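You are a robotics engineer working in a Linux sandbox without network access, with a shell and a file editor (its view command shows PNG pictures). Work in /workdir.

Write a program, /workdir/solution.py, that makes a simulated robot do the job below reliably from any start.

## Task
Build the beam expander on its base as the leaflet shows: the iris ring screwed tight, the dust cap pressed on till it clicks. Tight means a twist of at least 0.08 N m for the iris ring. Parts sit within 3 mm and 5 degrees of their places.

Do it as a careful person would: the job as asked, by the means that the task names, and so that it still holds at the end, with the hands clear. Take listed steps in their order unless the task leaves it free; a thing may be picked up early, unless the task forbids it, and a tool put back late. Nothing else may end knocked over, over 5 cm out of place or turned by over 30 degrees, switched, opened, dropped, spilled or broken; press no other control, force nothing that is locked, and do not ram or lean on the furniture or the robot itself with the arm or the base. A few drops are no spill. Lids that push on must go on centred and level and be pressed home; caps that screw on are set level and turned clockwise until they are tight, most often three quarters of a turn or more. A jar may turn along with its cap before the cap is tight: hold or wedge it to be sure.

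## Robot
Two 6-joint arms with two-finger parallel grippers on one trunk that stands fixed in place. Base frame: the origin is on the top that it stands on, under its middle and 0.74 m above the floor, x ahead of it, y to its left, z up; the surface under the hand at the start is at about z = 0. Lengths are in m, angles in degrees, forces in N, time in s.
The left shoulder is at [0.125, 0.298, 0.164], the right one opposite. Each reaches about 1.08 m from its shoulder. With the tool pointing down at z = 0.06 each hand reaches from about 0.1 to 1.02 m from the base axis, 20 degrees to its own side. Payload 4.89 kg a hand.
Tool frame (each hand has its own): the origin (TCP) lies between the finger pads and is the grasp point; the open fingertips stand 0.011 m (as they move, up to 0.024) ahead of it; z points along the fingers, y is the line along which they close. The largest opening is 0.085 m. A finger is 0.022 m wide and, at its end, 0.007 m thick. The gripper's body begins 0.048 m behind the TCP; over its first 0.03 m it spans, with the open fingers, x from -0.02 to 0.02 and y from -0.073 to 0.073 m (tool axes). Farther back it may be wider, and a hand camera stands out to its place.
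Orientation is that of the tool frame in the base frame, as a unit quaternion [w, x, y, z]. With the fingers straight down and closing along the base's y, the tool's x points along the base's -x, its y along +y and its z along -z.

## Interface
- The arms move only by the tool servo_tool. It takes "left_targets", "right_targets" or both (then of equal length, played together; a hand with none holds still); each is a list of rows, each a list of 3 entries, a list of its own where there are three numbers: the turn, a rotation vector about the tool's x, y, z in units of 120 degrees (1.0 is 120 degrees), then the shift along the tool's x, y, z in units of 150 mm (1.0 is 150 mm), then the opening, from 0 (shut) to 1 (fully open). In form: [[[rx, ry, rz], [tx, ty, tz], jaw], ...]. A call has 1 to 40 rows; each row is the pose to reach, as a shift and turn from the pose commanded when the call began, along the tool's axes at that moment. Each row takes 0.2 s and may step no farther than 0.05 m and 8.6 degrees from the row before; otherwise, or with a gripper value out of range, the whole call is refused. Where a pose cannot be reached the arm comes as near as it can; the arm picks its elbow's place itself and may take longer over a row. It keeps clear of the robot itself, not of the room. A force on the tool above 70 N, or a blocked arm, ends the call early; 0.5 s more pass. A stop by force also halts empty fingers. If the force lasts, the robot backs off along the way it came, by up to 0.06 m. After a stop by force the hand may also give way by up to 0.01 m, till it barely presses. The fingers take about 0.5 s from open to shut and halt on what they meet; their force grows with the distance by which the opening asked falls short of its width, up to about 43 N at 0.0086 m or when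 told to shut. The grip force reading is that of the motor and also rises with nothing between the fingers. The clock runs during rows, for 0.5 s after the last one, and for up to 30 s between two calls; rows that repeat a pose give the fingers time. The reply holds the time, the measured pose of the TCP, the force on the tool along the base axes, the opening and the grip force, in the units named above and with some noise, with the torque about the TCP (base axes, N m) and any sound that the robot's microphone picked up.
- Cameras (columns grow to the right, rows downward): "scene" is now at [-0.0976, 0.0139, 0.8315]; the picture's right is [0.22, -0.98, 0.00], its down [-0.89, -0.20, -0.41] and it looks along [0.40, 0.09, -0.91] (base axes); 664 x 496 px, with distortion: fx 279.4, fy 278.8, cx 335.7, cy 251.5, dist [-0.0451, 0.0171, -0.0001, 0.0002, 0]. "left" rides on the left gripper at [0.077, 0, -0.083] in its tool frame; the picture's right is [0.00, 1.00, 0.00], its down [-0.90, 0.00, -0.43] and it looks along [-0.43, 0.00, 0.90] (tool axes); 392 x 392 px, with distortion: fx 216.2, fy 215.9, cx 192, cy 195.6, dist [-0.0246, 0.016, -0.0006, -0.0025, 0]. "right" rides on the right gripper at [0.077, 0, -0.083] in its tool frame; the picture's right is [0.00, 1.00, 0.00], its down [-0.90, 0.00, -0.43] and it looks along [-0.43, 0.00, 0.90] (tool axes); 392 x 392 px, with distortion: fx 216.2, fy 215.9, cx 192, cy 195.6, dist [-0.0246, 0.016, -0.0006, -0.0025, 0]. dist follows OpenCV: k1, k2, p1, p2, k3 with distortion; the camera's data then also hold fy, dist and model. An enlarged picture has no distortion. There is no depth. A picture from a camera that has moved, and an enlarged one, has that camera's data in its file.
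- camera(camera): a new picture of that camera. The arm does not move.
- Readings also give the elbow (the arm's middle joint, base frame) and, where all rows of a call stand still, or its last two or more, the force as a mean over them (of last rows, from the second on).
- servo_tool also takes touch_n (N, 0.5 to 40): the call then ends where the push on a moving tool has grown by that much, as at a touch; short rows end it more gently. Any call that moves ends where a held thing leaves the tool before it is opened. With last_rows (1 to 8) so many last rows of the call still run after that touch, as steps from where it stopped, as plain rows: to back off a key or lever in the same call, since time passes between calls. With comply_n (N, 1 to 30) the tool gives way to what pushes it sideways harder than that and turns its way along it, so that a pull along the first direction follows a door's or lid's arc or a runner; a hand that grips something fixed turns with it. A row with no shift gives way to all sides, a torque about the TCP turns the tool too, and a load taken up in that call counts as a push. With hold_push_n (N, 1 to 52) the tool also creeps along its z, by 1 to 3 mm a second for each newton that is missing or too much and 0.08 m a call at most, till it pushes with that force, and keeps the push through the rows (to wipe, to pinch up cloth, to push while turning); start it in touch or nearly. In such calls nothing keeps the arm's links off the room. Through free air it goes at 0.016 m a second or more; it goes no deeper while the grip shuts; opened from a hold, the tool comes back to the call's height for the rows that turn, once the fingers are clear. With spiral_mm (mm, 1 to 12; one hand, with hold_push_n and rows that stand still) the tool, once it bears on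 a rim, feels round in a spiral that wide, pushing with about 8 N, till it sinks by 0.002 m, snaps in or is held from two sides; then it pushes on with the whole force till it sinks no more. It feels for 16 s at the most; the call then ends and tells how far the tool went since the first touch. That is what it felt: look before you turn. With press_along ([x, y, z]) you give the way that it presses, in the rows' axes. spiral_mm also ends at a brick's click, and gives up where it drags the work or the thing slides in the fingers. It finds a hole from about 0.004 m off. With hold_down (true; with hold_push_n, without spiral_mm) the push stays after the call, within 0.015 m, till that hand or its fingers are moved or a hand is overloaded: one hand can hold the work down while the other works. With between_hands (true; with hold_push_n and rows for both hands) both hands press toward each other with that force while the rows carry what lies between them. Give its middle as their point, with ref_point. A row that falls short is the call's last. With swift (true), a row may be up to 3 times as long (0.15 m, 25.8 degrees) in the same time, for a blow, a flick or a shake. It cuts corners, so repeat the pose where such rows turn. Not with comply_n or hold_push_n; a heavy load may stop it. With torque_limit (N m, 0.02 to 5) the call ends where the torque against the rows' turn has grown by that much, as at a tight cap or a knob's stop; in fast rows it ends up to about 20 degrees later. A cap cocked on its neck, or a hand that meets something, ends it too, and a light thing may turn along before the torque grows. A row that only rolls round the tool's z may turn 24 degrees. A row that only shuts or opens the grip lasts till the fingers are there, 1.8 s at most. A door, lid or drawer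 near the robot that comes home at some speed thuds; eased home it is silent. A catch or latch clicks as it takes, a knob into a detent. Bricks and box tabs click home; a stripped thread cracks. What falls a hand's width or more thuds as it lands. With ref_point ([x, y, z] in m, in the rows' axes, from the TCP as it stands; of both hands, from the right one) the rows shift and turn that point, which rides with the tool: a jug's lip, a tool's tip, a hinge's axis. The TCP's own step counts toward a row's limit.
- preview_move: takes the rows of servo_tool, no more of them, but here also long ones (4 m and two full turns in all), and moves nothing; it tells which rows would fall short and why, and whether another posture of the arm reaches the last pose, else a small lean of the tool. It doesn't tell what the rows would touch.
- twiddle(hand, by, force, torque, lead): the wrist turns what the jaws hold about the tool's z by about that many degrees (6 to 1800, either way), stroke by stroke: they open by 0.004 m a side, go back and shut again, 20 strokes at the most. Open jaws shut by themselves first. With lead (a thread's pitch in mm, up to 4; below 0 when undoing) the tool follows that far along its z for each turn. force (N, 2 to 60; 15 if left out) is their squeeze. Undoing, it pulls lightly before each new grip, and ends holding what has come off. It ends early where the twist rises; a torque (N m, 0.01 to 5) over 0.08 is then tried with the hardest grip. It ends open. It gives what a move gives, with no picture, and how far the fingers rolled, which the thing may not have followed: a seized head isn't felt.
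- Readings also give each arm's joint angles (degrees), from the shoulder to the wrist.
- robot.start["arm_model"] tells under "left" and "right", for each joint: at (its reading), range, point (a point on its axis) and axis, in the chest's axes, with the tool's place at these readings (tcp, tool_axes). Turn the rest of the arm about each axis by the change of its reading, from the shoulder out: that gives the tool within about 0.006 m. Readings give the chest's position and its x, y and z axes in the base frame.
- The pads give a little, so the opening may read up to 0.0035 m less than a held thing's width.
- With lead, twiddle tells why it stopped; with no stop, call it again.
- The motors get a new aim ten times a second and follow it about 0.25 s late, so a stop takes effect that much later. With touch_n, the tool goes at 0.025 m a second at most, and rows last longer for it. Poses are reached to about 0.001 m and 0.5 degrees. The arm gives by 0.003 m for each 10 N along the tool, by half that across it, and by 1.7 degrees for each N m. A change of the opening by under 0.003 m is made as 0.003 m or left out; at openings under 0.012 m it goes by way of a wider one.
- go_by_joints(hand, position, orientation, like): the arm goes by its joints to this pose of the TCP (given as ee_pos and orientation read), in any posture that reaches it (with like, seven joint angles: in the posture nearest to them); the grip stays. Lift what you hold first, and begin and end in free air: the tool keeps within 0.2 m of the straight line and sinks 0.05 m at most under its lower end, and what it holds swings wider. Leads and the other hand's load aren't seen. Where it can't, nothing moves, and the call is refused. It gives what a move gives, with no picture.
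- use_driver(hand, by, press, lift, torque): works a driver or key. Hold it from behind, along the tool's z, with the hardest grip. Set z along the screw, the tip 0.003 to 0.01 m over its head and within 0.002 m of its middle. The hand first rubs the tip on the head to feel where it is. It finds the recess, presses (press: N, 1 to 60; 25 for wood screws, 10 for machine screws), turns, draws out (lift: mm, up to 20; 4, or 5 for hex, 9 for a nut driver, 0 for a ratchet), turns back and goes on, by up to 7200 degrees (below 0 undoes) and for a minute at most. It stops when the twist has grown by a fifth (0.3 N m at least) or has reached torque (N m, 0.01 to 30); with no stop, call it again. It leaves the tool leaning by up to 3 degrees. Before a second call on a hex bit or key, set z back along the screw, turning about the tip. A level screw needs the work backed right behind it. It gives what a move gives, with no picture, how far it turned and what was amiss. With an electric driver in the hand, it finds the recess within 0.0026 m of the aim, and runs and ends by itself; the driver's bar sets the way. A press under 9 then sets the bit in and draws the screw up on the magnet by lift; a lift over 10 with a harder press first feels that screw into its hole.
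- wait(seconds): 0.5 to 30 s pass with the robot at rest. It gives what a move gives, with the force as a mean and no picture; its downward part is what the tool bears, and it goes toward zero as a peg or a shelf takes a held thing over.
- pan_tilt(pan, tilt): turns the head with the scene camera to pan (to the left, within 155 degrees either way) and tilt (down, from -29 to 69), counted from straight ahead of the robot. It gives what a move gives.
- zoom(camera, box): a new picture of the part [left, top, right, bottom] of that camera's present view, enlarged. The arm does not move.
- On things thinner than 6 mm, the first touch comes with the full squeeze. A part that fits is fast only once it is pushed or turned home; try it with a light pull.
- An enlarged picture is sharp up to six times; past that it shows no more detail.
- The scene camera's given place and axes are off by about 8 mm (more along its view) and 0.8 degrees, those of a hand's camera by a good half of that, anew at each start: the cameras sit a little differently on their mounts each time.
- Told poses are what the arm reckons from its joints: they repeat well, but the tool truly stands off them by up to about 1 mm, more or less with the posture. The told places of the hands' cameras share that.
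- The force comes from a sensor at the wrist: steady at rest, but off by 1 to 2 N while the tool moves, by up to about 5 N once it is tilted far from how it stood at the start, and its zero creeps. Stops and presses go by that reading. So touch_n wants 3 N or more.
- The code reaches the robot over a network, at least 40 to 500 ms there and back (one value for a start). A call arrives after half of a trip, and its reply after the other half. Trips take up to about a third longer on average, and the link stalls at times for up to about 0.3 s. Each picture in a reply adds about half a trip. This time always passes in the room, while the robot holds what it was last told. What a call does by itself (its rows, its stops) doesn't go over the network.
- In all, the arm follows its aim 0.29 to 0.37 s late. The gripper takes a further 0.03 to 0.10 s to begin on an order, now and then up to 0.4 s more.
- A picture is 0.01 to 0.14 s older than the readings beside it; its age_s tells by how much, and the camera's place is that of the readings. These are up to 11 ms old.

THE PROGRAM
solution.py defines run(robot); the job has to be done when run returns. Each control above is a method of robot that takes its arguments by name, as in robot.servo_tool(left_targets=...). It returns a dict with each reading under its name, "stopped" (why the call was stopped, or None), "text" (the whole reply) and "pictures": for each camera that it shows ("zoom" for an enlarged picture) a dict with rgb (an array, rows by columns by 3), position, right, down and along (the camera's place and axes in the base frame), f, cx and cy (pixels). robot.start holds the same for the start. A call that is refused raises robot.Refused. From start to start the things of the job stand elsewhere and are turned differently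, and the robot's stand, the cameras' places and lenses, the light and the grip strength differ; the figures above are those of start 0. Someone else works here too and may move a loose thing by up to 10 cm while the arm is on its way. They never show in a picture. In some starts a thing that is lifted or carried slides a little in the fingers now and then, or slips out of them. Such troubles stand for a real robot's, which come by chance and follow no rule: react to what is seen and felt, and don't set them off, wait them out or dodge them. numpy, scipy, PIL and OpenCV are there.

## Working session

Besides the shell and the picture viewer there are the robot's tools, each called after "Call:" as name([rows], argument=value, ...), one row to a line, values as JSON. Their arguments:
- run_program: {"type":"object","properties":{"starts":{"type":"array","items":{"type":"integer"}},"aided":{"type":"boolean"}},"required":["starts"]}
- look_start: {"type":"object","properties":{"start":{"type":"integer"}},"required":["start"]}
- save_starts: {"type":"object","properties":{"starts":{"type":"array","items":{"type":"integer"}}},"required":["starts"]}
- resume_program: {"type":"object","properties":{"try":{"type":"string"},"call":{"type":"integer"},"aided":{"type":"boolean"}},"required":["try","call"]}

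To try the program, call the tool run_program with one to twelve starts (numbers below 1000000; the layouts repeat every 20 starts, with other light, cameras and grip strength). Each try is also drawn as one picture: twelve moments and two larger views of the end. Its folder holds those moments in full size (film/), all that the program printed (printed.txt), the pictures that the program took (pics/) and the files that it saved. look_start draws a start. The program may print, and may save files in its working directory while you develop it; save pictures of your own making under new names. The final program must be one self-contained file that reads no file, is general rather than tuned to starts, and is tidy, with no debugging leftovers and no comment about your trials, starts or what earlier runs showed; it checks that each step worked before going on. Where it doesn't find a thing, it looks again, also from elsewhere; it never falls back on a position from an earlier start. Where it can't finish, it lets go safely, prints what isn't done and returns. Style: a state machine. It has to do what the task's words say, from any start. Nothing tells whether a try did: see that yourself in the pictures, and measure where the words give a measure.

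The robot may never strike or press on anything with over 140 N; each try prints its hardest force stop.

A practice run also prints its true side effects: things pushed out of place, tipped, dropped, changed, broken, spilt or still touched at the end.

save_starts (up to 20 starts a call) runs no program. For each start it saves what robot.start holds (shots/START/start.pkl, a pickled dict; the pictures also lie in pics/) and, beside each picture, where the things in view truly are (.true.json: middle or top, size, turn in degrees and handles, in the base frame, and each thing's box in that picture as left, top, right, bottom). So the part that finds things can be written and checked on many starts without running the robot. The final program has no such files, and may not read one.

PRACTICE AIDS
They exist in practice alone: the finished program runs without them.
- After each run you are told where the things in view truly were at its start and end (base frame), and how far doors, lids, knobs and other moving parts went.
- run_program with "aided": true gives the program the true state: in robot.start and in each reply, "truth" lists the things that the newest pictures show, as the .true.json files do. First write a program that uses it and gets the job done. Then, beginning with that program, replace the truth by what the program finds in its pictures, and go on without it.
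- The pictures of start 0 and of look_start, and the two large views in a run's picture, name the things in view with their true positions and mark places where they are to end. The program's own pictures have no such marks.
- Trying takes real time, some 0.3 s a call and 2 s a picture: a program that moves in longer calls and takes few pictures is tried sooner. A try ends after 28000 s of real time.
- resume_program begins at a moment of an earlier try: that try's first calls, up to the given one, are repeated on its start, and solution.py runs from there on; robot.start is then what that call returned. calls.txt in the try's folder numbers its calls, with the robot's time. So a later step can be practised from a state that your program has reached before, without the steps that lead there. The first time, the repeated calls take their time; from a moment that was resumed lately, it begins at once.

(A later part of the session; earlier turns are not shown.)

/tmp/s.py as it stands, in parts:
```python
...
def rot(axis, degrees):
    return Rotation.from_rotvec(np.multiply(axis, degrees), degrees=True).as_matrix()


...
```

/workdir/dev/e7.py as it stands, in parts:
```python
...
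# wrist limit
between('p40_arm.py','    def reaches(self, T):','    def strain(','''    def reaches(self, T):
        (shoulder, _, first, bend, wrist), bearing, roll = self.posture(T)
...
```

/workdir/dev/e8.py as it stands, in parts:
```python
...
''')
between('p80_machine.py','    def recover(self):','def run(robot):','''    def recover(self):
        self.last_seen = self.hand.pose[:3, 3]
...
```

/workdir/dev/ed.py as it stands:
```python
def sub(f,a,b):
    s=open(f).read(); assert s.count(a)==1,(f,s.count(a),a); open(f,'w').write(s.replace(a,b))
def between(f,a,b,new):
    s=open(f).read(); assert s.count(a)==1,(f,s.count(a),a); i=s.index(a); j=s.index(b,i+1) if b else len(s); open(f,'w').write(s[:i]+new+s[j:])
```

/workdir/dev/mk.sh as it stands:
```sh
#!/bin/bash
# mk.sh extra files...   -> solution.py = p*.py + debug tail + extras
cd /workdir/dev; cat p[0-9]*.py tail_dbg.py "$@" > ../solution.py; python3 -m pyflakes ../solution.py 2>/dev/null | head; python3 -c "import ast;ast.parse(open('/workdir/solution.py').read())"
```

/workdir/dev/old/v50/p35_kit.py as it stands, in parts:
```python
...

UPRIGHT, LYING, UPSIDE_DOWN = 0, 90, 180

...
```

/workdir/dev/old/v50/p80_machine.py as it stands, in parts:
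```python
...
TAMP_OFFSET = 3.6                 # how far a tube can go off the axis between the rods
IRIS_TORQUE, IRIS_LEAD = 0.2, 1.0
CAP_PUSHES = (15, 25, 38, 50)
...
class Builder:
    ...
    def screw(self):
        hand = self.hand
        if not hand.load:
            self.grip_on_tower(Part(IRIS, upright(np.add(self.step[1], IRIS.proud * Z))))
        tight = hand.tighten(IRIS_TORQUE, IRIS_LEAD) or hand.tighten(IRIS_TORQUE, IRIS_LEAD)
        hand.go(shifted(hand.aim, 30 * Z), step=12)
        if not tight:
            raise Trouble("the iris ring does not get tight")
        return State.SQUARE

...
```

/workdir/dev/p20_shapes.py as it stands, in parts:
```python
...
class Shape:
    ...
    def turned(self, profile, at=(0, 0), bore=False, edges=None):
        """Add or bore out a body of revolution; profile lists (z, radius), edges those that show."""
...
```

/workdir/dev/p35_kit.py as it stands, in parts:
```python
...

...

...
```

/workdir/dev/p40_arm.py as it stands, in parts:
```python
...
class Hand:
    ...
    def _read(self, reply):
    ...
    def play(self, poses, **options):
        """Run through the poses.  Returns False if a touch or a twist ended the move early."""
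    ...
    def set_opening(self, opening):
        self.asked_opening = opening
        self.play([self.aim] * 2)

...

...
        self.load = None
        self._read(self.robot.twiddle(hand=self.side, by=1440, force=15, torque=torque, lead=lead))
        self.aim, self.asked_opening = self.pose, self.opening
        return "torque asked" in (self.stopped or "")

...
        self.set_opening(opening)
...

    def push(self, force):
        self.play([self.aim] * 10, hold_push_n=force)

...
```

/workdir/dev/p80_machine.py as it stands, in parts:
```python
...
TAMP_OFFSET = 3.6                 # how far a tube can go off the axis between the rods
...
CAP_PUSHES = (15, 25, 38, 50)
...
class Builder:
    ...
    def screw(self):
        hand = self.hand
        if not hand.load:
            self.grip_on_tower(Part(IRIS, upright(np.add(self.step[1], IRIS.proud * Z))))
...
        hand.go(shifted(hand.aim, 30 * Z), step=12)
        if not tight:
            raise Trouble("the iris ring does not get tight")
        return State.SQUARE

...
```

```bash
cd /workdir/dev; python3 - <<'E'
from ed import *
between('p40_arm.py','    def tighten(self','    def push(self','''    def twiddle(self, torque, lead):
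        """Turn what lies between the fingers clockwise, stroke by stroke.  Returns True if the twist got to torque."""
        self.load = None
        self._read(self.robot.twiddle(hand=self.side, by=1440, force=15, torque=torque, lead=lead))
        self.aim, self.asked_opening = self.pose, self.opening
        return "torque asked" in (self.stopped or "")

    def tighten(self, torque):
        """Likewise, but with one hard grip, and so slowly that the twist does not overshoot and drag the work."""
        opening = self.opening
        self.set_opening(opening - 20)
        self.play([turned(self.aim, rot(self.aim[:3, 2], turn), self.aim[:3, 3]) for turn in range(1, 31)],
                  torque_limit=torque)
        tight = "torque grew" in (self.stopped or "")
        self.set_opening(opening)
        return tight

''')
f='p80_machine.py'
sub(f,'IRIS_TORQUE, IRIS_LEAD = 0.2, 1.0','IRIS_LEAD, IRIS_SNUG, IRIS_TIGHT = 1.0, 0.11, 0.18        # mm a turn, and N m')
sub(f,'''        tight = hand.tighten(IRIS_TORQUE, IRIS_LEAD) or hand.tighten(IRIS_TORQUE, IRIS_LEAD)
''','''        tight = any(hand.twiddle(IRIS_SNUG, IRIS_LEAD) and hand.tighten(IRIS_TIGHT) for _ in range(3))
''')
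sub('p35_kit.py','UPRIGHT, LYING, UPSIDE_DOWN = 0, 90, 180','UPRIGHT, LYING = 0, 90')
E
./mk.sh; awk '{d=$2-t; t=$2; if ($1>80 && $1<260) printf "%s:%s%.0f ", $1, substr($4,1,1), d}' ../runs/050_start77/calls.txt; ls ../runs/050_start77/pics/*.png | sed 's/.*\///' | tr '\n' ' ' | cut -c1-1800
```

```text
81:s2 82:s5 83:z0 84:s2 85:s2 86:z0 87:s2 88:s2 89:s2 90:s4 91:z0 92:z0 93:s2 94:s2 95:s4 96:s2 97:s2 98:s2 99:z0 100:s7 101:z0 102:s2 103:s2 104:z0 105:s2 106:s2 107:s2 108:s4 109:z0 110:z0 111:s2 112:s2 113:s4 114:s2 115:s2 116:s2 117:z0 118:s9 119:z0 120:s2 121:s2 122:z0 123:s2 124:s2 125:s2 126:s5 127:z0 128:z0 129:z0 130:s2 131:z0 132:s2 133:z0 134:s2 135:s2 136:s7 137:s2 138:s3 139:s2 140:z0 141:s7 142:z0 143:s2 144:s2 145:z0 146:s1 147:s2 148:s2 149:s8 150:z0 151:z0 152:z1 153:s2 154:z0 155:s2 156:z0 157:s2 158:s2 159:s9 160:s3 161:s2 162:s4 163:s2 164:z0 165:s6 166:z0 167:s2 168:s2 169:z0 170:s2 171:s2 172:s2 173:s9 174:z0 175:z0 176:z0 177:s2 178:z0 179:s2 180:z0 181:s2 182:s2 183:s9 184:s3 185:s2 186:s3 187:s3 188:z0 189:z0 190:z1 191:s2 192:z0 193:s2 194:z0 195:s2 196:s2 197:s9 198:s3 199:s2 200:s4 201:s2 202:z0 203:s6 204:z0 205:s2 206:s3 207:z0 208:s2 209:s2 210:s2 211:s6 212:z0 213:z0 214:z0 215:s2 216:z0 217:s2 218:z0 219:s2 220:s2 221:s9 222:s4 223:s2 224:s4 225:s2 226:z0 227:s10 228:s3 229:s7 230:s2 231:s6 232:z0 233:s2 234:s2 235:z0 236:s2 237:s2 238:s2 239:s7 240:z0 241:z1 242:s2 243:s3 244:s9 245:s2 246:s2 247:s3 248:s2 249:z0 250:s6 251:z0 252:s2 253:s2 254:z0 255:s2 256:s2 257:s2 258:s6 259:z0 000_left.png 000_right.png 000_scene.png 007_scene.png 008_zoom.png 009_zoom.png 010_zoom.png 011_zoom.png 012_zoom.png 013_zoom.png 014_zoom.png 015_zoom.png 016_zoom.png 017_zoom.png 018_zoom.png 019_zoom.png 021_zoom.png 022_zoom.png 023_zoom.png 029_zoom.png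 031_zoom.png 034_zoom.png 036_zoom.png 039_zoom.png 042_zoom.png 045_zoom.png 048_zoom.png 051_zoom.png 053_zoom.png 063_zoom.png 066_zoom.png 068_zoom.png 070_zoom.png 073_zoom.png 075_zoom.png 078_zoom.png 080_zoom.png 083_zoom.png 085_zoom.png 088_zoom.png 091_zoom.png 097_zoom.png 104_zoom.png 108_zoom.png 114_zoom.png 115_zoom.png 123_zoom.png 125_zoom.png 129_zoom.png 134_zoom.png 135_zoom.png 143_zoom.png 146_zoom.png 149_zoom.png 155_zoom.png 156_zoom.png 157_zoom.png 159_zoom.png 161_zoom.png 169_zoom.png 171_zoom.png 175_zoom.png 180_zoom.png 181_zoom.png 182_zoom.png 185_zoom.png 187_zoom.png 196_zoom.png 198_zoom.png 201_zoom.png 207_zoom.png 208_zoom.png 209_zoom.png 211_zoom.png 213_zoom.png 222_zoom.png 223_zoom.png 225_zoom.png 227_zoom.png 229_zoom.png 238_zoom.png 240_zoom.png 243_zoom.png 249_zoom.png 250_zoom.png 251_zoom.png 253_zoom.png 255_zoom.png 264_zoom.png 271_zoom.png 274_zoom.png 279_zoom.png 280_zoom.png 289_zoom.png 291_zoom.png 294_zoom.png 300_zoom.png 301_zoom.png 308_zoom.png 310_zoom.png 313_zoom.png 319_zoom.png 320_zoom.png 327_zoom.png 329_zoom.png 332_zoom.png 338_zoom.png 339_zoom.png 346_zoom.png 348_zoom.png 351_zoom.png 357_zoom.png 358_zoom.png 365_zoom.png 367_zoom.png 370_zoom.png 375_zoom.png 376_zoom.png 384_zoom.png 391_zoom.png 394_zoom.png 399_zoom.png 400_zoom.png 407_zoom.png 409_zoom.png 413_zoom.png 418_zoom.png 419_zoom.png 423_zoom.png 434_zoom.png 436_zoom.png 439_zoom.png 445_zoom.png 446_zoom.png 460_zoom.png 
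```

```bash
cd /workdir/dev; ls; wc -l p[0-9]*.py; ls ../runs | tail -8
```

```text
c1.py
c2.py
c3.py
c4.py
dbg.py
e1.py
e2.py
e3.py
e4.py
e5.py
e6.py
e7.py
e8.py
ed.py
ev.sh
f1.py
f2.py
f3.py
inj.py
k1.py
k2.py
lib0.py
m1.py
meas0.py
mk.sh
mont.py
off.py
old
p00_head.py
p10_geom.py
p20_shapes.py
p30_vision.py
p35_kit.py
p36_survey.py
p40_arm.py
p50_bench.py
p60_calib.py
p70_handling.py
p80_machine.py
plan_test.py
pm.py
pt2.py
q1.py
q10.py
q11.py
q2.py
q3.py
q4.py
q5.py
q6.py
q7.py
q8.py
q9.py
r.py
rand_test.py
s1.py
s2.py
s3.py
s4.py
s5.py
s6.py
s7.py
t1.py
t10.py
t11.py
t2.py
t3.py
t4.py
t5.py
t6.py
t7.py
t8.py
t9.py
tail_dbg.py
tr.sh
u1.py
v.py
w1.py
w2.py
w3.py
w4.py
x1.py
x2.py
x3.py
x4.py
x5.py
x6.py
x7.py
y1.py
y2.py
y3.py
y4.py
y5.py
z1.py
    19 p00_head.py
    98 p10_geom.py
   199 p20_shapes.py
   184 p30_vision.py
    87 p35_kit.py
   196 p36_survey.py
   285 p40_arm.py
   249 p50_bench.py
    60 p60_calib.py
   301 p70_handling.py
   473 p80_machine.py
  2151 total
050_start76
050_start77
050_start78
050_start79
050_start80
051_start79
052_start79
053_start79
```

```bash
cd /workdir/dev; cat p00_head.py p80_machine.py
```

```text
"""Build the beam expander that the leaflet shows.

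Lengths are in mm and angles in degrees; poses are 4x4 matrices in the base frame.
The head camera finds the parts roughly.  Each hand camera is calibrated on the base,
and then measures, by fitting the parts' edges, a part on the table, the same part
in the fingers and the place where it goes.  Touch tells when a part is home.
"""
from collections import Counter
from contextlib import suppress
from dataclasses import dataclass
from enum import Enum, auto
from itertools import product

import cv2
import numpy as np
from scipy import ndimage
from scipy.optimize import least_squares
from scipy.signal import find_peaks
from scipy.spatial.transform import Rotation


# ---------------------------------------------------------------- the state machine

MOST_ATTEMPTS = 30                # plans and recoveries in one step
HOME = 1.5                        # how near to its seat a part counts as home
NUDGES = [0 * X, 0 * X] + [rot(Z, turn) @ (2 * X) for turn in (0, 180, 60, 240, 120, 300)]
LOWEST_IN_CAGE = 104.5            # the knuckles meet the rods' ends if the fingertips go lower
TAMP_OFFSET = 3.6                 # how far a tube can go off the axis between the rods
IRIS_LEAD, IRIS_SNUG, IRIS_TIGHT = 1.0, 0.11, 0.18        # mm a turn, and N m
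CAP_PUSHES = (15, 25, 38, 50)


class State(Enum):
    SURVEY = auto()
    CALIBRATE = auto()
    PLAN = auto()
    INSPECT = auto()
    SEARCH = auto()
    RESCUE = auto()
    PICK = auto()
    PUT_DOWN = auto()
    PUT_BACK = auto()
    LAY_DOWN = auto()
    CARRY = auto()
    INSERT = auto()
    LET_IN = auto()
    TAMP = auto()
    SCREW = auto()
    SQUARE = auto()
    PRESS = auto()
    CHECK = auto()
    RECOVER = auto()
    FINISH = auto()
    DONE = auto()


class Builder:
    """Each state is the method of its name, which returns the next state."""

    def __init__(self, robot):
        self.robot, self.bench = robot, Bench(robot)
        self.hand = self.bench.hands[0]
        self.move = None              # the present pick, and what is to follow it
        self.turn = 0.0               # the part's turn on its seat
        self.over = self.beside = None
        self.last_seen = np.zeros(3)  # where a search begins
        self.begin_step()

    def begin_step(self):
        self.attempts = self.put_downs = 0
        self.rescues = []             # where the fingers have gone for a stray patch
        self.searched = False         # whether the whole table has been looked over in vain
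        self.lifted = False           # whether the step's part has been taken up
        self.fastened = False         # whether it has been screwed tight or has clicked
        self.bench.spoilt, self.bench.doubted = [], []

    def run(self, state=State.SURVEY):
        while state is not State.DONE:
            self.attempts += state in (State.PLAN, State.RECOVER)
            if self.attempts > MOST_ATTEMPTS:
                state = State.FINISH
            try:
                state = getattr(self, state.name.lower())()
            except (Trouble, self.robot.Refused) as trouble:
                print(trouble)
                state = State.DONE if state is State.FINISH else State.RECOVER

    @property
    def step(self):
        return STEPS[len(self.bench.built)]

    def seated(self):
        """The tool's pose with its load on the seat."""
        return self.bench.base @ upright(self.step[1], self.turn) @ inverse(self.hand.load.pose)

    def height_over_seat(self):
        return (self.hand.pose @ self.hand.load.pose)[2, 3] - apply(self.bench.base, self.step[1])[2]

    def take(self, hand):
        self.hand = hand
        self.bench.use(hand)

    # Finding out

    def survey(self):
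        self.bench.survey()
        return State.PLAN if all(hand.calibrated for hand in self.bench.hands) else State.CALIBRATE

    def calibrate(self):
        bench = self.bench
        for hand in reversed(bench.hands):
            if not hand.calibrated:
                seen = bench.base
                self.take(hand)
                calibrate(bench, hand)
                bench.correct_head((bench.base[:3, 3] - seen[:3, 3]) * [1, 1, 0])
        return State.PLAN

    def plan(self):
        if len(self.bench.built) == len(STEPS):
            return State.FINISH
        kind, seat = self.step
        at_hand = any(part.kind is kind for part in self.bench.loose)
        if self.bench.missing()[kind] and not (at_hand and self.searched):
            return State.INSPECT if self.lifted else State.SEARCH
        self.move = plan_move(self.bench, kind, seat, self.put_downs)
        if not self.move:
            raise Trouble(f"there is no way to take the {kind.name}")
        return State.PICK

    def inspect(self):
        """A part that has left the fingers may be in its place after all: see that from two sides."""
        bench, (kind, seat) = self.bench, self.step
        part = Part(kind, upright(seat))
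        views, scores = tower_views(bench, part), []
        while len(scores) < 2 and all(scores):
            hand, self.beside = bench.best_hand(views)
            if not hand:
                return State.SEARCH
            self.go_to_look(hand, self.beside)
            try:
                scores.append(seen_seated(bench, hand, part, kind.proud))
            except Unseen:
                return State.SEARCH
            views = [T for T in views if apart(T @ CAMERA_MOUNT, self.beside @ CAMERA_MOUNT) > 80]
        if not all(scores) or np.mean(scores) < CLEAR_FIT:
            return State.SEARCH
        return State.CHECK if self.fastened else {IRIS: State.SCREW, CAP: State.PRESS}.get(kind, State.CHECK)

    def search(self):
        """Look the table over with the hands' cameras, beginning with the likeliest places."""
        bench, kind = self.bench, self.step[0]
        grid = [np.array([x, y, 0.0]) for x in (130, 330, 530) for y in range(-500, 501, 200)]
        grid.sort(key=lambda point: np.linalg.norm(point - self.last_seen))
        for point in [patch.mean(0) for patch in self.strays()] + [self.last_seen] + grid:
            with suppress(OutOfReach):
                self.look_over(point)
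            if not bench.missing()[kind]:
                return State.PLAN
            if self.strays():
                return State.RESCUE
        self.searched, self.rescues, bench.doubted = True, [], []
        raise Trouble(f"the {kind.name} is nowhere to be seen")

    def look_over(self, point):
        hand, pose = self.bench.best_hand(search_views(point * [1, 1, 0]))
        if hand:
            self.go_to_look(hand, pose)
            self.bench.gather(self.bench.hand_plan(hand, point * [1, 1, 0]))

    def go_to_look(self, hand, pose):
        self.take(hand)
        hand.asked_opening = FULL_OPENING
        self.bench.spoilt.append(pose)
        self.bench.travel(hand, pose)

    def strays(self):
        """The patches that may be the step's part and have not been tried too often, the nearest first."""
        patches = [patch for kind, patch in self.bench.strays if kind is self.step[0]
                   and sum(np.linalg.norm(patch.mean(0) - point) < 25 for point in self.rescues) < 3]
        return sorted(patches, key=lambda patch: np.linalg.norm(patch.mean(0) - self.last_seen))

    # Handling

    def pick(self):
        bench, move = self.bench, self.move
        hand, part, kind = move.hand, move.part, move.part.kind
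        self.take(hand)
        self.last_seen = part.middle()
        bench.spoilt.append(move.grasp)
        hand.asked_opening = kind.shape.width + FINGER_GAP
        bench.travel(hand, move.viewpoint)
        grip, fit = inverse(part.pose) @ move.grasp, find_close_up(hand, part)
        if fit.score < GOOD_FIT:
            return self.lose(part)
        same_way_round, part.pose = fit.pose[:3, 2] @ part.pose[:3, 2] > 0, fit.pose
        if kind is ROD and not bench.lies_flat(part):
            return self.lose(part)
        if not same_way_round:
            print(f"the {kind.name} lies the other way round")
            return State.PLAN
        grasp = part.pose @ grip
        above = shifted(grasp, (part.heights()[1] + 8 - hand.lowest_tip(grasp)) * Z)
        hand.go(above)
        if hand.feel((grasp, 5), force=6) and hand.pose[2, 3] > grasp[2, 3] + 2:
            raise Trouble(f"the fingers met something over the {kind.name}")
        view, shape = look_at(hand, part, 6)
        fit = locate(view, shape, [part.pose], 2, (5, 5, 0.5, 0, 0, 3), hand.screens(), pivot=kind.shape.height / 2)
        if fit.score < GOOD_FIT:
            hand.go(above)
            return self.lose(part)
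        part.pose = fit.pose
        move.grasp = part.pose @ grip
        hand.go(move.grasp)
        if kind is ROD and part.pitch() == LYING:
            hand.feel((shifted(move.grasp, -4 * Z), 1), force=4)
            part.pose = shifted(part.pose, (hand.lowest_tip(hand.pose) - part.heights()[0]) * Z)
        hand.grip(part)
        bench.spoilt.pop()
        bench.loose.remove(part)
        return self.lift()

    def lose(self, part):
        print(f"the {part.kind.name} is not where it was")
        self.bench.loose.remove(part)
        self.bench.doubted.append(part)
        return State.SEARCH

    def rescue(self):
        """A fallen part that leans on something is taken by its outline, and moved to a clear spot."""
        bench, kind = self.bench, self.step[0]
        self.last_seen = self.strays()[0].mean(0)
        self.look_over(self.last_seen)
        patches = self.strays()
        self.rescues.append(self.last_seen)
        if not patches:
            return State.PLAN
        self.move, opening = plan_rescue(bench, kind, patches[0])
        hand, grasp = self.move.hand, self.move.grasp
        self.take(hand)
        bench.spoilt.append(grasp)
        hand.asked_opening = opening
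        bench.travel(hand, self.move.viewpoint)
        if kind is ROD:
            hand.feel((shifted(grasp, 35 * Z), 5), (shifted(grasp, 3 * Z), 2), (shifted(grasp, -4 * Z), 1), force=4)
        elif hand.feel((shifted(grasp, 35 * Z), 5), (grasp, 2), force=4):
            hand.go(shifted(hand.aim, 2 * Z))
        hand.grip_by_feel(self.move.part)
        self.move.grasp, bench.doubted, bench.strays = hand.aim, [], []
        return self.lift()

    def lift(self):
        self.lifted = True
        self.hand.go(shifted(self.hand.aim, 45 * Z), step=10)
        return State.CARRY if self.move.seating else State.PUT_DOWN

    def put_down(self):
        hand, kind = self.hand, self.hand.load.kind
        seat = self.step[1] if kind is self.step[0] else None
        pose = putting_down(self.bench, hand, hand.load, self.move.last_tilt, seat)
        at = Part(kind, pose @ hand.load.pose).middle()[:2]
        self.bench.travel(hand, shifted(pose, 45 * Z))
        with suppress(Unseen):
            measure_load(hand)
        self.set_down(settled(Part(kind, hand.pose @ hand.load.pose), at) @ inverse(hand.load.pose))
        self.put_downs += 1
        return State.SEARCH if self.move.rough else State.PLAN

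    def put_back(self):
        load, was = self.hand.load, self.move.part
        resting = settled(Part(load.kind, self.move.grasp @ load.pose), was.middle()[:2], was.heights()[0])
        pose = resting @ inverse(load.pose)
        self.bench.travel(self.hand, shifted(pose, 45 * Z))
        self.set_down(pose)
        return State.SURVEY

    def set_down(self, pose):
        hand, part = self.hand, Part(self.hand.load.kind, pose @ self.hand.load.pose)
        hand.go(shifted(pose, 35 * Z))
        depth = 5 + (hand.lowest_tip(pose) if self.move.rough else 0)
        touched = hand.feel((shifted(pose, 5 * Z), 3), (shifted(pose, -depth * Z), 1), force=4)
        if not touched or part.is_standing_rod() and hand.pose[2, 3] > pose[2, 3] + 16:
            raise Trouble(f"the {part.kind.name} would not stay there")
        if not self.move.rough:
            self.bench.loose.append(part)
        self.leave(part)

    def lay_down(self):
        """Tip over a rod that hangs badly: once its foot is on the table, it turns between the pads."""
        hand, tilt = self.hand, self.move.last_tilt
        lean = -50 if tilt else 50
        lying = Part(ROD, turned(hand.load.pose, rot(Y, np.sign(lean) * 90 - lean), 15 * Z))
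        pose = putting_down(self.bench, hand, lying, tilt + lean, self.step[1])
        pose = shifted(pose, -hand.lowest_tip(pose) * Z)
        rod = Part(ROD, pose @ lying.pose)
        self.bench.travel(hand, shifted(pose, 125 * Z - 40 * rod.pose[:3, 2]))
        hand.feel((shifted(pose, 8 * Z), 4), (shifted(pose, -3 * Z), 1), force=8)
        self.leave(rod)
        return State.SEARCH

    def leave(self, part):
        self.hand.release(FINGER_GAP)
        self.last_seen = part.middle()
        self.hand.go(shifted(self.hand.aim, 60 * Z), step=15)

    def carry(self):
        bench, hand, (kind, seat) = self.bench, self.hand, self.step
        hand.load.pose = squared_up(kind, hand.load.pose)
        poses = best_seating(bench, hand, kind, seat, hand.load.pose)[1]
        if not poses:
            raise Trouble(f"there is no way to seat the {kind.name}")
        seated, self.over, self.beside = poses
        bench.spoilt.append(seated)
        self.turn = yaw_of(inverse(bench.base) @ seated @ hand.load.pose)
        if is_level(seated):
            views = [[T] for T in tower_views(bench, Part(kind, upright(seat)))]
            for _, (view,) in bench.rated(hand, views, hand.asked_opening, load=hand.load)[:1]:
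                bench.bring(hand, view)
                measure_tower(bench, hand, seat[2] + kind.entry)
            bench.travel(hand, self.beside, 9)
            with suppress(Unseen):
                measure_load(hand)
        else:
            bench.bring(hand, self.beside)
            measure_load(hand)
            if hangs_low(hand):
                raise Trouble("the rod has slid down in the fingers")
            measure_tower(bench, hand, seat[2] + kind.entry)
            if kind is ROD:
                measure_foot(hand)
        self.over = shifted(self.seated(), (self.over[2, 3] - seated[2, 3]) * Z)
        hand.go(shifted(hand.aim, max(self.over[2, 3] - hand.aim[2, 3], 0) * Z), step=10)
        if hand.feel((self.over, 5), force=5):
            raise Trouble(f"the {kind.name} met the tower")
        askew = kind is LONG_TUBE and lean_of(bench.built[-1].pose) > 1
        return State.LET_IN if kind is GOLD else State.TAMP if askew else State.INSERT

    def insert(self):
        """Lower the part by touch.  Where it lands on a rim, measure again and try a little to the side."""
        hand, (kind, seat) = self.hand, self.step
        for nudge in NUDGES:
            goal = shifted(self.seated(), rot(Z, tool_yaw(hand.pose)) @ nudge)
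            legs = [(kind.entry + 3, 4), (kind.entry - 4, 1), (3, 2.5), (-4, 1)]
            legs = [(shifted(goal, z * Z), step) for z, step in legs if z != 3 or kind.entry > 12]
            if not hand.feel(*legs, force=5):
                raise Trouble(f"the {kind.name} met nothing where its seat should be")
            if self.work_home():
                return State.SCREW if kind is IRIS else self.let_go()
            hand.go(shifted(hand.aim, max(kind.entry + 4 - self.height_over_seat(), 4) * Z), step=5)
            if not is_level(hand.pose):
                measure_load(hand)
                measure_tower(self.bench, hand, seat[2] + kind.entry)
        raise Trouble(f"the {kind.name} does not go in")

    def work_home(self):
        """After a touch, push on a part that only rubs in what guides it.  Returns True if it can be let go."""
        hand, kind = self.hand, self.step[0]
        if self.height_over_seat() > HOME and not is_level(hand.pose):
            measure_load(hand)
        if kind.proud:
            return self.height_over_seat() < kind.entry - 1
        for _ in range(2):
            if HOME < self.height_over_seat() < kind.entry - HOME:
                hand.feel((shifted(hand.aim, -(self.height_over_seat() + 4) * Z), 1), force=7)
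        return self.height_over_seat() < (kind.entry / 2 if kind is ROD else HOME)

    def let_in(self):
        """The fingers cannot reach this seat between the rods: the part slips down the last bit."""
        hand, seated = self.hand, self.seated()
        hand.feel((shifted(seated, (LOWEST_IN_CAGE - hand.lowest_tip(seated)) * Z), 3), force=4)
        return self.let_go(4)

    def tamp(self):
        """The cell under this tube has caught askew: press its high side down with the tube's rim."""
        hand, cell, (_, cell_seat) = self.hand, self.bench.built[-1], STEPS[len(self.bench.built) - 1]
        across, flat = hand.aim[:3, 1], cell_seat[2] + cell.kind.shape.height - self.step[1][2]
        for side in np.array([1, -1]) * np.copysign(TAMP_OFFSET, across @ (self.bench.base @ cell.pose)[:3, 2]):
            goal = shifted(self.seated(), side * across + flat * Z)
            hand.feel((shifted(goal, 9 * Z), 4), (shifted(goal, -4 * Z), 1), force=10)
            level = self.height_over_seat() < flat + 1
            hand.go(shifted(goal, 9 * Z), step=5)
            if level:
                break
        cell.pose = upright(cell_seat)
        measure_load(hand)
        return State.INSERT

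    def screw(self):
        hand = self.hand
        if not hand.load:
            self.grip_on_tower(Part(IRIS, upright(np.add(self.step[1], IRIS.proud * Z))))
        tight = any(hand.twiddle(IRIS_SNUG, IRIS_LEAD) and hand.tighten(IRIS_TIGHT) for _ in range(3))
        hand.go(shifted(hand.aim, 30 * Z), step=12)
        if not tight:
            raise Trouble("the iris ring does not get tight")
        return State.SQUARE

    def square(self):
        """The twist has turned the cage within its play: the flat pads set the end plate straight again."""
        self.grip_on_tower(self.bench.built[-1])
        self.hand.release()
        self.hand.go(shifted(self.hand.aim, 45 * Z), step=12)
        self.fastened = True
        return State.CHECK

    def grip_on_tower(self, part):
        """Take hold of a part, posed in the base's frame, from above."""
        bench, hand = self.bench, self.hand
        part = Part(part.kind, bench.base @ part.pose)
        hand.asked_opening = part.kind.shape.width + FINGER_GAP
        options = [[grasp, shifted(grasp, 45 * Z)] for grasp in grasps(part, 0, 0, True)]
        poses = bench.best(hand, options, hand.asked_opening, BASE)[1]
        if not poses:
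            raise Trouble(f"there is no way to take hold of the {part.kind.name}")
        hand.go(poses[1])
        if hand.feel((poses[0], 5), force=5):
            raise Trouble("the fingers met the tower")
        hand.grip(part)

    def press(self):
        """Press the cap home with the shut fingertips."""
        hand, top = self.hand, apply(self.bench.base, np.add(self.step[1], CAP.shape.height * Z))
        home = facing(top, fingertip(0) * Z, tool_yaw(hand.pose))
        hand.go(shifted(home, 25 * Z), step=12)
        hand.set_opening(0)
        hand.feel((shifted(home, 10 * Z), 4), (shifted(home, -3 * Z), 1), force=5)
        for force in CAP_PUSHES:
            hand.push(force)
            if hand.clicked:
                break
        self.fastened = hand.clicked
        hand.back_off(40)
        if not self.fastened:
            raise Trouble("the dust cap does not click")
        return State.CHECK

    def let_go(self, gap=8.0):
        hand = self.hand
        hand.release(gap)
        hand.go(shifted(hand.aim, (self.over[2, 3] - hand.aim[2, 3]) * Z), step=12)
        return State.PRESS if self.step[0] is CAP else State.INSPECT if is_level(hand.pose) else State.CHECK

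    def check(self):
        kind, seat = self.step
        part = Part(kind, upright(seat))
        self.hand.asked_opening = 60
        self.hand.go(self.beside, step=20)
        if not seen_seated(self.bench, self.hand, part):
            raise Trouble(f"the {kind.name} is not on its seat")
        self.bench.built.append(part)
        self.begin_step()
        return State.PLAN

    # Getting out of trouble

    def recover(self):
        self.last_seen = self.hand.pose[:3, 3]
        self.get_clear()
        if not self.hand.load:
            return State.SURVEY
        self.move.failures += 1
        if self.move.part.is_standing_rod() and (self.move.failures > 2 or hangs_low(self.hand)):
            return State.LAY_DOWN
        if self.move.failures % 2 == 0:
            return State.PUT_BACK
        return State.CARRY if self.move.seating else State.PUT_DOWN

    def get_clear(self):
        hand = self.hand
        if not hand.parked:
            hand.back_off(20)
            with suppress(OutOfReach):
                hand.go(hand.raised(hand.aim, max(hand.aim[2, 3], 280)), step=15)

    def finish(self):
        for kind, _ in STEPS[len(self.bench.built):]:
            print(f"not done: {kind.name}")
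        if self.hand.load:
            with suppress(Trouble):
                self.get_clear()
                self.put_back()
        if self.hand.load:
            with suppress(Trouble):
                self.get_clear()
                self.lay_down() if self.move.part.is_standing_rod() else self.put_down()
        for hand in self.bench.hands:
            hand.park()
        return State.DONE


def run(robot):
    Builder(robot).run()
```

```bash
cd /workdir/dev; cat p40_arm.py; cat mk.sh; cat tr.sh; cat ev.sh
```

```text
# ---------------------------------------------------------------- arms

FULL_OPENING = 85.0
SHOULDER_HEIGHT, UPPER_ARM, FOREARM, WRIST_OFFSET, WRIST_LINK, HAND_LENGTH = 164, 425, 392, 134, 100, 242
NEAREST_REACH, ARM_SPANS, ROLL_LIMIT, SIDEWAYS_LIMIT = 268, (160, 795), 166, 62
PARK_HEIGHT = 430.0


class Trouble(Exception):
    """A step did not work out; the state machine decides what to try next."""


class Dropped(Trouble):
    """The part has left the fingers."""


class Unseen(Trouble):
    """A picture does not show what it should."""


class OutOfReach(Trouble):
    """The arm cannot get to a pose."""


def hand_spheres(opening):
    """The gripper and its camera as spheres (x, y, z, radius) in the tool's frame."""
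    half, tip = opening / 2, fingertip(opening)
    side = [(6, half + 4, tip - 6, 6), (-6, half + 4, tip - 6, 6), (0, half + 6, tip - 22, 12),
            (0, half + 17, tip - 48, 17), (0, half / 2 + 42, -48, 17), (0, 58, -70, 18), (0, 22, -85, 25)]
    middle = [(0, 0, -72, 26), (0, 0, -115, 42), (0, 0, -160, 44), (0, 0, -200, 44), (-40, 0, -103, 26),
              (79, 0, -100, 27), (52, 0, -112, 14)]
    return np.array(side + [(x, -y, z, r) for x, y, z, r in side] + middle, float)


def gap_between(spheres, others):
    return (np.linalg.norm(spheres[:, None, :3] - others[:, :3], axis=2) - spheres[:, 3:] - others[:, 3]).min()


class Hand:
    """One arm with its gripper and camera."""

    def __init__(self, robot, side):
        self.robot, self.side = robot, side
        self.inward = 1 if side == "right" else -1
        self.foot = 1000 * np.array([*robot.start["arm_model"][side]["point"][0][:2], 0])
        self.mount = CAMERA_MOUNT
        self.rest, self.ready = self._high_pose(-self.inward * 145, 540), self._high_pose(self.inward * 35)
        self.calibrated = self.parked = self.clicked = False
        self.load = None          # the part in the fingers, posed in the tool's frame
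        self.asked_opening = FULL_OPENING
        self._read(robot.start)
        self.aim = self.pose

    # Readings

    def _read(self, reply):
        w, x, y, z = reply[self.side + "_orientation"]
        self.pose = frame(1000 * np.array(reply[self.side + "_ee_pos"]), Rotation.from_quat([x, y, z, w]).as_matrix())
        self.opening = 1000 * reply[self.side + "_width"]
        self.force = np.array(reply[self.side + "_wrist_force"])
        self.moment = np.array(reply[self.side + "_moment"])
        self.stopped, self.text = reply["stopped"], reply["text"]
        self.clicked |= any(line.startswith("heard") and ("snap" in line or "click" in line)
                            for line in self.text.splitlines())

    def wait(self, seconds=0.5):
        self._read(self.robot.wait(seconds=seconds))

    def look(self, point, radius):
        """An enlarged picture of what lies within radius of a point."""
        lens = self.robot.start["pictures"][self.side]
        q = apply(inverse(self.pose @ self.mount), point)
        size = np.array(lens["rgb"].shape[1::-1])
        half = np.clip(lens["f"] * radius * np.linalg.norm(q) / q[2] ** 2, size.min() / 12, size.min() / 2)
        middle = np.clip([lens["cx"], lens["cy"]] + lens["f"] * q[:2] / q[2], half, size - half)
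        box = [int(v) for v in np.r_[middle - half, middle + half]]
        picture = self.robot.zoom(camera=self.side, box=box)["pictures"]["zoom"]
        tool = frame(self.pose[:3, 3], camera_pose(picture)[:3, :3] @ CAMERA_MOUNT[:3, :3].T)
        return View(picture, tool @ self.mount, tool)

    def screens(self, with_load=False):
        """What of the hand may hide things from its camera."""
        load = [(self.load.kind.shape, self.pose @ self.load.pose)] if with_load and self.load else []
        return [(fingers(self.opening), self.pose)] + load

    # Kinematics

    def lowest_tip(self, T):
        """How low the fingertips reach at a pose."""
        return apply(T, fingertip(self.opening) * Z)[2] - corner_drop(tool_tilt(T))

    def posture(self, T):
        """The arm's joints (shoulder, elbow, three of the wrist), its heading and the last joint's angle."""
        wrist = T[:3, 3] - HAND_LENGTH * T[:3, 2]
        out = (wrist - self.foot) * [1, 1, 0]
        reach = max(np.linalg.norm(out), WRIST_OFFSET + 1)
        bearing = heading(out) - self.inward * np.degrees(np.arcsin(WRIST_OFFSET / reach))
        ahead, left = rot(Z, bearing)[:, :2].T
        link = unit(np.cross(T[:3, 2], left))
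        bend = wrist - WRIST_LINK * link
        first = bend - self.inward * WRIST_OFFSET * left
        shoulder = self.foot + SHOULDER_HEIGHT * Z
        span = np.clip(np.linalg.norm(first - shoulder), 100, UPPER_ARM + FOREARM - 1)
        along = (UPPER_ARM ** 2 - FOREARM ** 2 + span ** 2) / (2 * span)
        line = unit(first - shoulder)
        elbow = shoulder + along * line + np.sqrt(max(UPPER_ARM ** 2 - along ** 2, 0)) * np.cross(line, left)
        roll = np.degrees(np.arctan2(T[:3, 1] @ link, -T[:3, 0] @ link))
        return (shoulder + self.inward * WRIST_OFFSET * left, elbow, first, bend, wrist), bearing, roll

    def reaches(self, T):
        (shoulder, _, first, bend, wrist), bearing, roll = self.posture(T)
        nearest = NEAREST_REACH - np.clip(wrist[2] - HAND_LENGTH - 60, 0, 120) / 4
        return (np.linalg.norm((wrist - self.foot)[:2]) > nearest and bend[2] > 65 and abs(roll) < ROLL_LIMIT
                and abs(T[:3, 2] @ rot(Z, bearing) @ Y) < np.sin(np.radians(SIDEWAYS_LIMIT))
                and ARM_SPANS[0] < np.linalg.norm(first - shoulder) < ARM_SPANS[1])

    def strain(self, T):
        """How awkward a pose is: near the end of the last joint's range, or of the arm's reach."""
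        (shoulder, _, first, _, _), _, roll = self.posture(T)
        return abs(roll) / 60 + max(np.linalg.norm(first - shoulder) - 700, 0) / 20

    def raised(self, T, height):
        """The pose taken up to a height, and as far towards the arm's foot as it must be to stay in reach."""
        out = unit((T[:3, 3] - HAND_LENGTH * T[:3, 2] - self.foot) * [1, 1, 0])
        poses = [shifted(T, (height - T[2, 3]) * Z - back * out) for back in range(0, 200, 15)]
        return next(filter(self.reaches, poses), poses[0])

    def spheres(self, T, opening):
        """The hand, the wrist with the forearm, and the upper arm, each as spheres in the base frame."""
        (shoulder, elbow, first, bend, wrist), _, _ = self.posture(T)
        own = hand_spheres(opening)
        top = elbow + shoulder - self.foot - SHOULDER_HEIGHT * Z
        links = [(wrist, bend, 3, 52), (bend, first, 4, 52), (first, elbow, 8, 48), (top, (top + shoulder) / 2, 5, 62)]
        links = [np.c_[np.linspace(a, b, count), np.full(count, r)] for a, b, count, r in links]
        return np.c_[apply(T, own[:, :3]), own[:, 3]], np.vstack(links[:-1]), links[-1]

    def path(self, A, B, step=40.0, turn=7.5, round_foot=False):
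        """Poses from A to B, straight or round the arm's foot, turning the way that the last joint allows."""
        (_, from_bearing, from_roll), (_, to_bearing, to_roll) = self.posture(A), self.posture(B)
        swing = wrap(to_bearing) - wrap(from_bearing)
        spin = wrap(tool_yaw(B) - tool_yaw(A) - swing + to_roll - from_roll) + swing - to_roll + from_roll
        rest = rotvec(A[:3, :3].T @ rot(Z, -spin) @ B[:3, :3])
        a, b = A[:3, 3] - self.foot, B[:3, 3] - self.foot
        arc = wrap(heading(b) - heading(a) - swing) + swing if round_foot else 0.0
        b = rot(Z, -arc) @ b
        length = np.linalg.norm(b - a) + abs(np.radians(arc)) * max(np.linalg.norm(a[:2]), np.linalg.norm(b[:2]))
        count = int(np.ceil(max(length / step, (abs(spin) + np.linalg.norm(rest)) / turn, 1)))
        shares = np.arange(1, count + 1) / count
        if count > 2 and step > 10:
            speeds = np.r_[0.3, 0.7, np.ones(count - 2), 0.7, 0.3]
            shares = np.cumsum(speeds) / speeds.sum()
        return [frame(self.foot + rot(Z, s * arc) @ (a + s * (b - a)), rot(Z, s * spin) @ A[:3, :3] @ rot(rest, s))
                for s in shares]

    # Motion

    def _rows(self, poses):
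        steps = [inverse(self.aim) @ T for T in poses]
        jaw = float(np.clip(self.asked_opening / FULL_OPENING, 0, 1))
        return {self.side + "_targets": [[(rotvec(S[:3, :3]) / 120).tolist(), (S[:3, 3] / 150).tolist(), jaw]
                                         for S in steps]}

    def play(self, poses, **options):
        """Run through the poses.  Returns False if a touch or a twist ended the move early."""
        while poses:
            poses = self.path(self.aim, poses[0], 48, 8.2)[:-1] + poses
            turned = [np.linalg.norm(rotvec(self.aim[:3, :3].T @ T[:3, :3])) > 165 for T in poses[:40]]
            count = turned.index(True) if any(turned) else len(turned)
            self._read(self.robot.servo_tool(**self._rows(poses[:count]), **options))
            if self.load and self.opening < self.asked_opening + 1.2:
                self.aim, lost, self.load = self.pose, self.load, None
                raise Dropped(f"the {lost.kind.name} slipped out of the fingers")
            if self.stopped:
                self.aim = self.pose
                return False
            goal, poses = poses[count - 1], poses[count:]
            self._track(goal, options)
        return True

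    def _track(self, goal, options):
        """The rows count from the commanded pose, which is not told: follow it through the readings' scatter."""
        gap = inverse(goal) @ self.pose
        if "hold_push_n" in options or np.linalg.norm(gap[:3, 3]) > 3 or "out of reach" in self.text:
            self.aim = self.pose
        elif "touch_n" in options:
            self.aim = goal
        else:
            self.aim = nudged(goal, np.clip(np.r_[gap[:3, 3], rotvec(gap[:3, :3])], -1, 1) * np.repeat([0.3, 0.1], 3))

    def follow(self, legs, step):
        """Move freely along (goal, whether round the foot) legs and come to rest at the last goal."""
        poses, start = [], self.aim
        for goal, round_foot in legs:
            poses += self.path(start, goal, step, round_foot=round_foot)
            start = goal
        self.parked = False
        if not self.play(poses + [goal]):
            raise Trouble(f"the {self.side} arm was stopped: {self.stopped}")
        gap = inverse(goal) @ self.pose
        if np.linalg.norm(gap[:3, 3]) > 5 or np.linalg.norm(rotvec(gap[:3, :3])) > 3:
            raise OutOfReach(f"the {self.side} arm fell short of its goal")

    def go(self, goal, step=40.0):
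        self.follow([(goal, False)], step)

    def feel(self, *legs, force=5.0):
        """Move along (goal, mm a row) legs till the push has grown by force.  Returns True if it did."""
        poses, start = [], self.aim
        for goal, step in legs:
            poses += self.path(start, goal, step)
            start = goal
        return not self.play(poses, touch_n=force)

    def set_opening(self, opening):
        self.asked_opening = opening
        self.play([self.aim] * 2)

    def grip(self, part):
        """Shut on a part and take it as the load; the pads bring its axis into their middle plane."""
        width = part.kind.shape.width
        self.set_opening(width - 4.5)
        if not -2.5 < self.opening - width < 1.5:
            self.set_opening(width + 10)
            raise Trouble(f"the fingers did not get the {part.kind.name}")
        held = Part(part.kind, inverse(self.pose) @ part.pose)
        axis, middle = held.pose[:3, 2], held.middle()
        held.pose = shifted(turned(held.pose, turn_onto(axis, axis * [1, 0, 1]), middle), -middle[1] * Y)
        self.load, self.clicked = held, False

    def grip_by_feel(self, part):
        """Shut step by step on a part whose pose is only roughly known, and take it as the load."""
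        shape, opening = part.kind.shape, self.asked_opening
        while self.opening < self.asked_opening + 2.5 and self.asked_opening > 0:
            self.set_opening(max(self.asked_opening - 3.5, 0))
        if not 3 < self.opening < 1.5 * shape.width + 3:
            self.set_opening(opening)
            raise Trouble(f"the fingers did not get the {part.kind.name}")
        self.load = Part(part.kind, inverse(self.pose) @ part.pose)

    def release(self, gap=8.0):
        self.load = None
        self.set_opening(self.opening + 1 + gap)

    def twiddle(self, torque, lead):
        """Turn what lies between the fingers clockwise, stroke by stroke.  Returns True if the twist got to torque."""
        self.load = None
        self._read(self.robot.twiddle(hand=self.side, by=1440, force=15, torque=torque, lead=lead))
        self.aim, self.asked_opening = self.pose, self.opening
        return "torque asked" in (self.stopped or "")

    def tighten(self, torque):
        """Likewise, but with one hard grip, and so slowly that the twist does not overshoot and drag the work."""
        opening = self.opening
        self.set_opening(opening - 20)
        self.play([turned(self.aim, rot(self.aim[:3, 2], turn), self.aim[:3, 3]) for turn in range(1, 31)],
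                  torque_limit=torque)
        tight = "torque grew" in (self.stopped or "")
        self.set_opening(opening)
        return tight

    def push(self, force):
        self.play([self.aim] * 10, hold_push_n=force)

    def back_off(self, height):
        """Go straight up from a contact, in which the arm has given way by an unknown amount."""
        self.play(self.path(self.aim, shifted(self.aim, height * Z), 8) + [shifted(self.aim, height * Z)])
        self.aim = self.pose

    def _high_pose(self, bearing, reach=400):
        return pointing_down(self.foot + rot(Z, bearing) @ (reach * X) + PARK_HEIGHT * Z, bearing)

    def park(self):
        """Swing the arm back over its own side, out of the other arm's way and of the head camera's view."""
        if not self.parked:
            front = self._high_pose(np.clip(heading(self.aim[:3, 3] - self.foot), -50, 50))
            up = self.raised(self.aim, max(self.aim[2, 3], 330))
            behind = self._high_pose(-self.inward * 130)
            self.follow([(up, False), (front, False), (behind, True), (self.rest, False)], 44)
            self.parked = True

    def unpark(self):
        if self.parked:
            self.follow([(self._high_pose(-self.inward * 130), False), (self.ready, True)], 44)
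#!/bin/bash
# mk.sh extra files...   -> solution.py = p*.py + debug tail + extras
cd /workdir/dev; cat p[0-9]*.py tail_dbg.py "$@" > ../solution.py; python3 -m pyflakes ../solution.py 2>/dev/null | head; python3 -c "import ast;ast.parse(open('/workdir/solution.py').read())"
#!/bin/bash
# tr.sh RUN [from line]: short trace
grep -v "feel False\|tower moved\|load moved\|servo_tool | stopped in row.*touch\|servo_tool | stopped in row.*push\|servo_tool | heard: t[ai]" /workdir/runs/$1/trace.txt | tail -n +${2:-1} | cut -c1-${3:-250}
#!/bin/bash
# ev.sh RUN [from call] [to call]: events only
awk -v a=${2:-0} -v b=${3:-99999} '{c=substr($1,2)+0} c>=a && c<=b' /workdir/runs/$1/trace.txt | grep -v "feel False\|tower moved\|servo_tool | stopped in row.*touch\|servo_tool | stopped in row.*push\|servo_tool | heard: t[aih]\|\] PLAN\|\] RECOVER\|\] PICK\|\] CARRY\|\] INSERT\|\] CHECK\|\] SURVEY" | grep -v "${4:-load moved\|feel True}" | sed -E 's/loose \[.*\] base \[[^]]*\] /loose.. /; s/ +/ /g; s/ t[0-9]+\]/]/' | cut -c1-200
```

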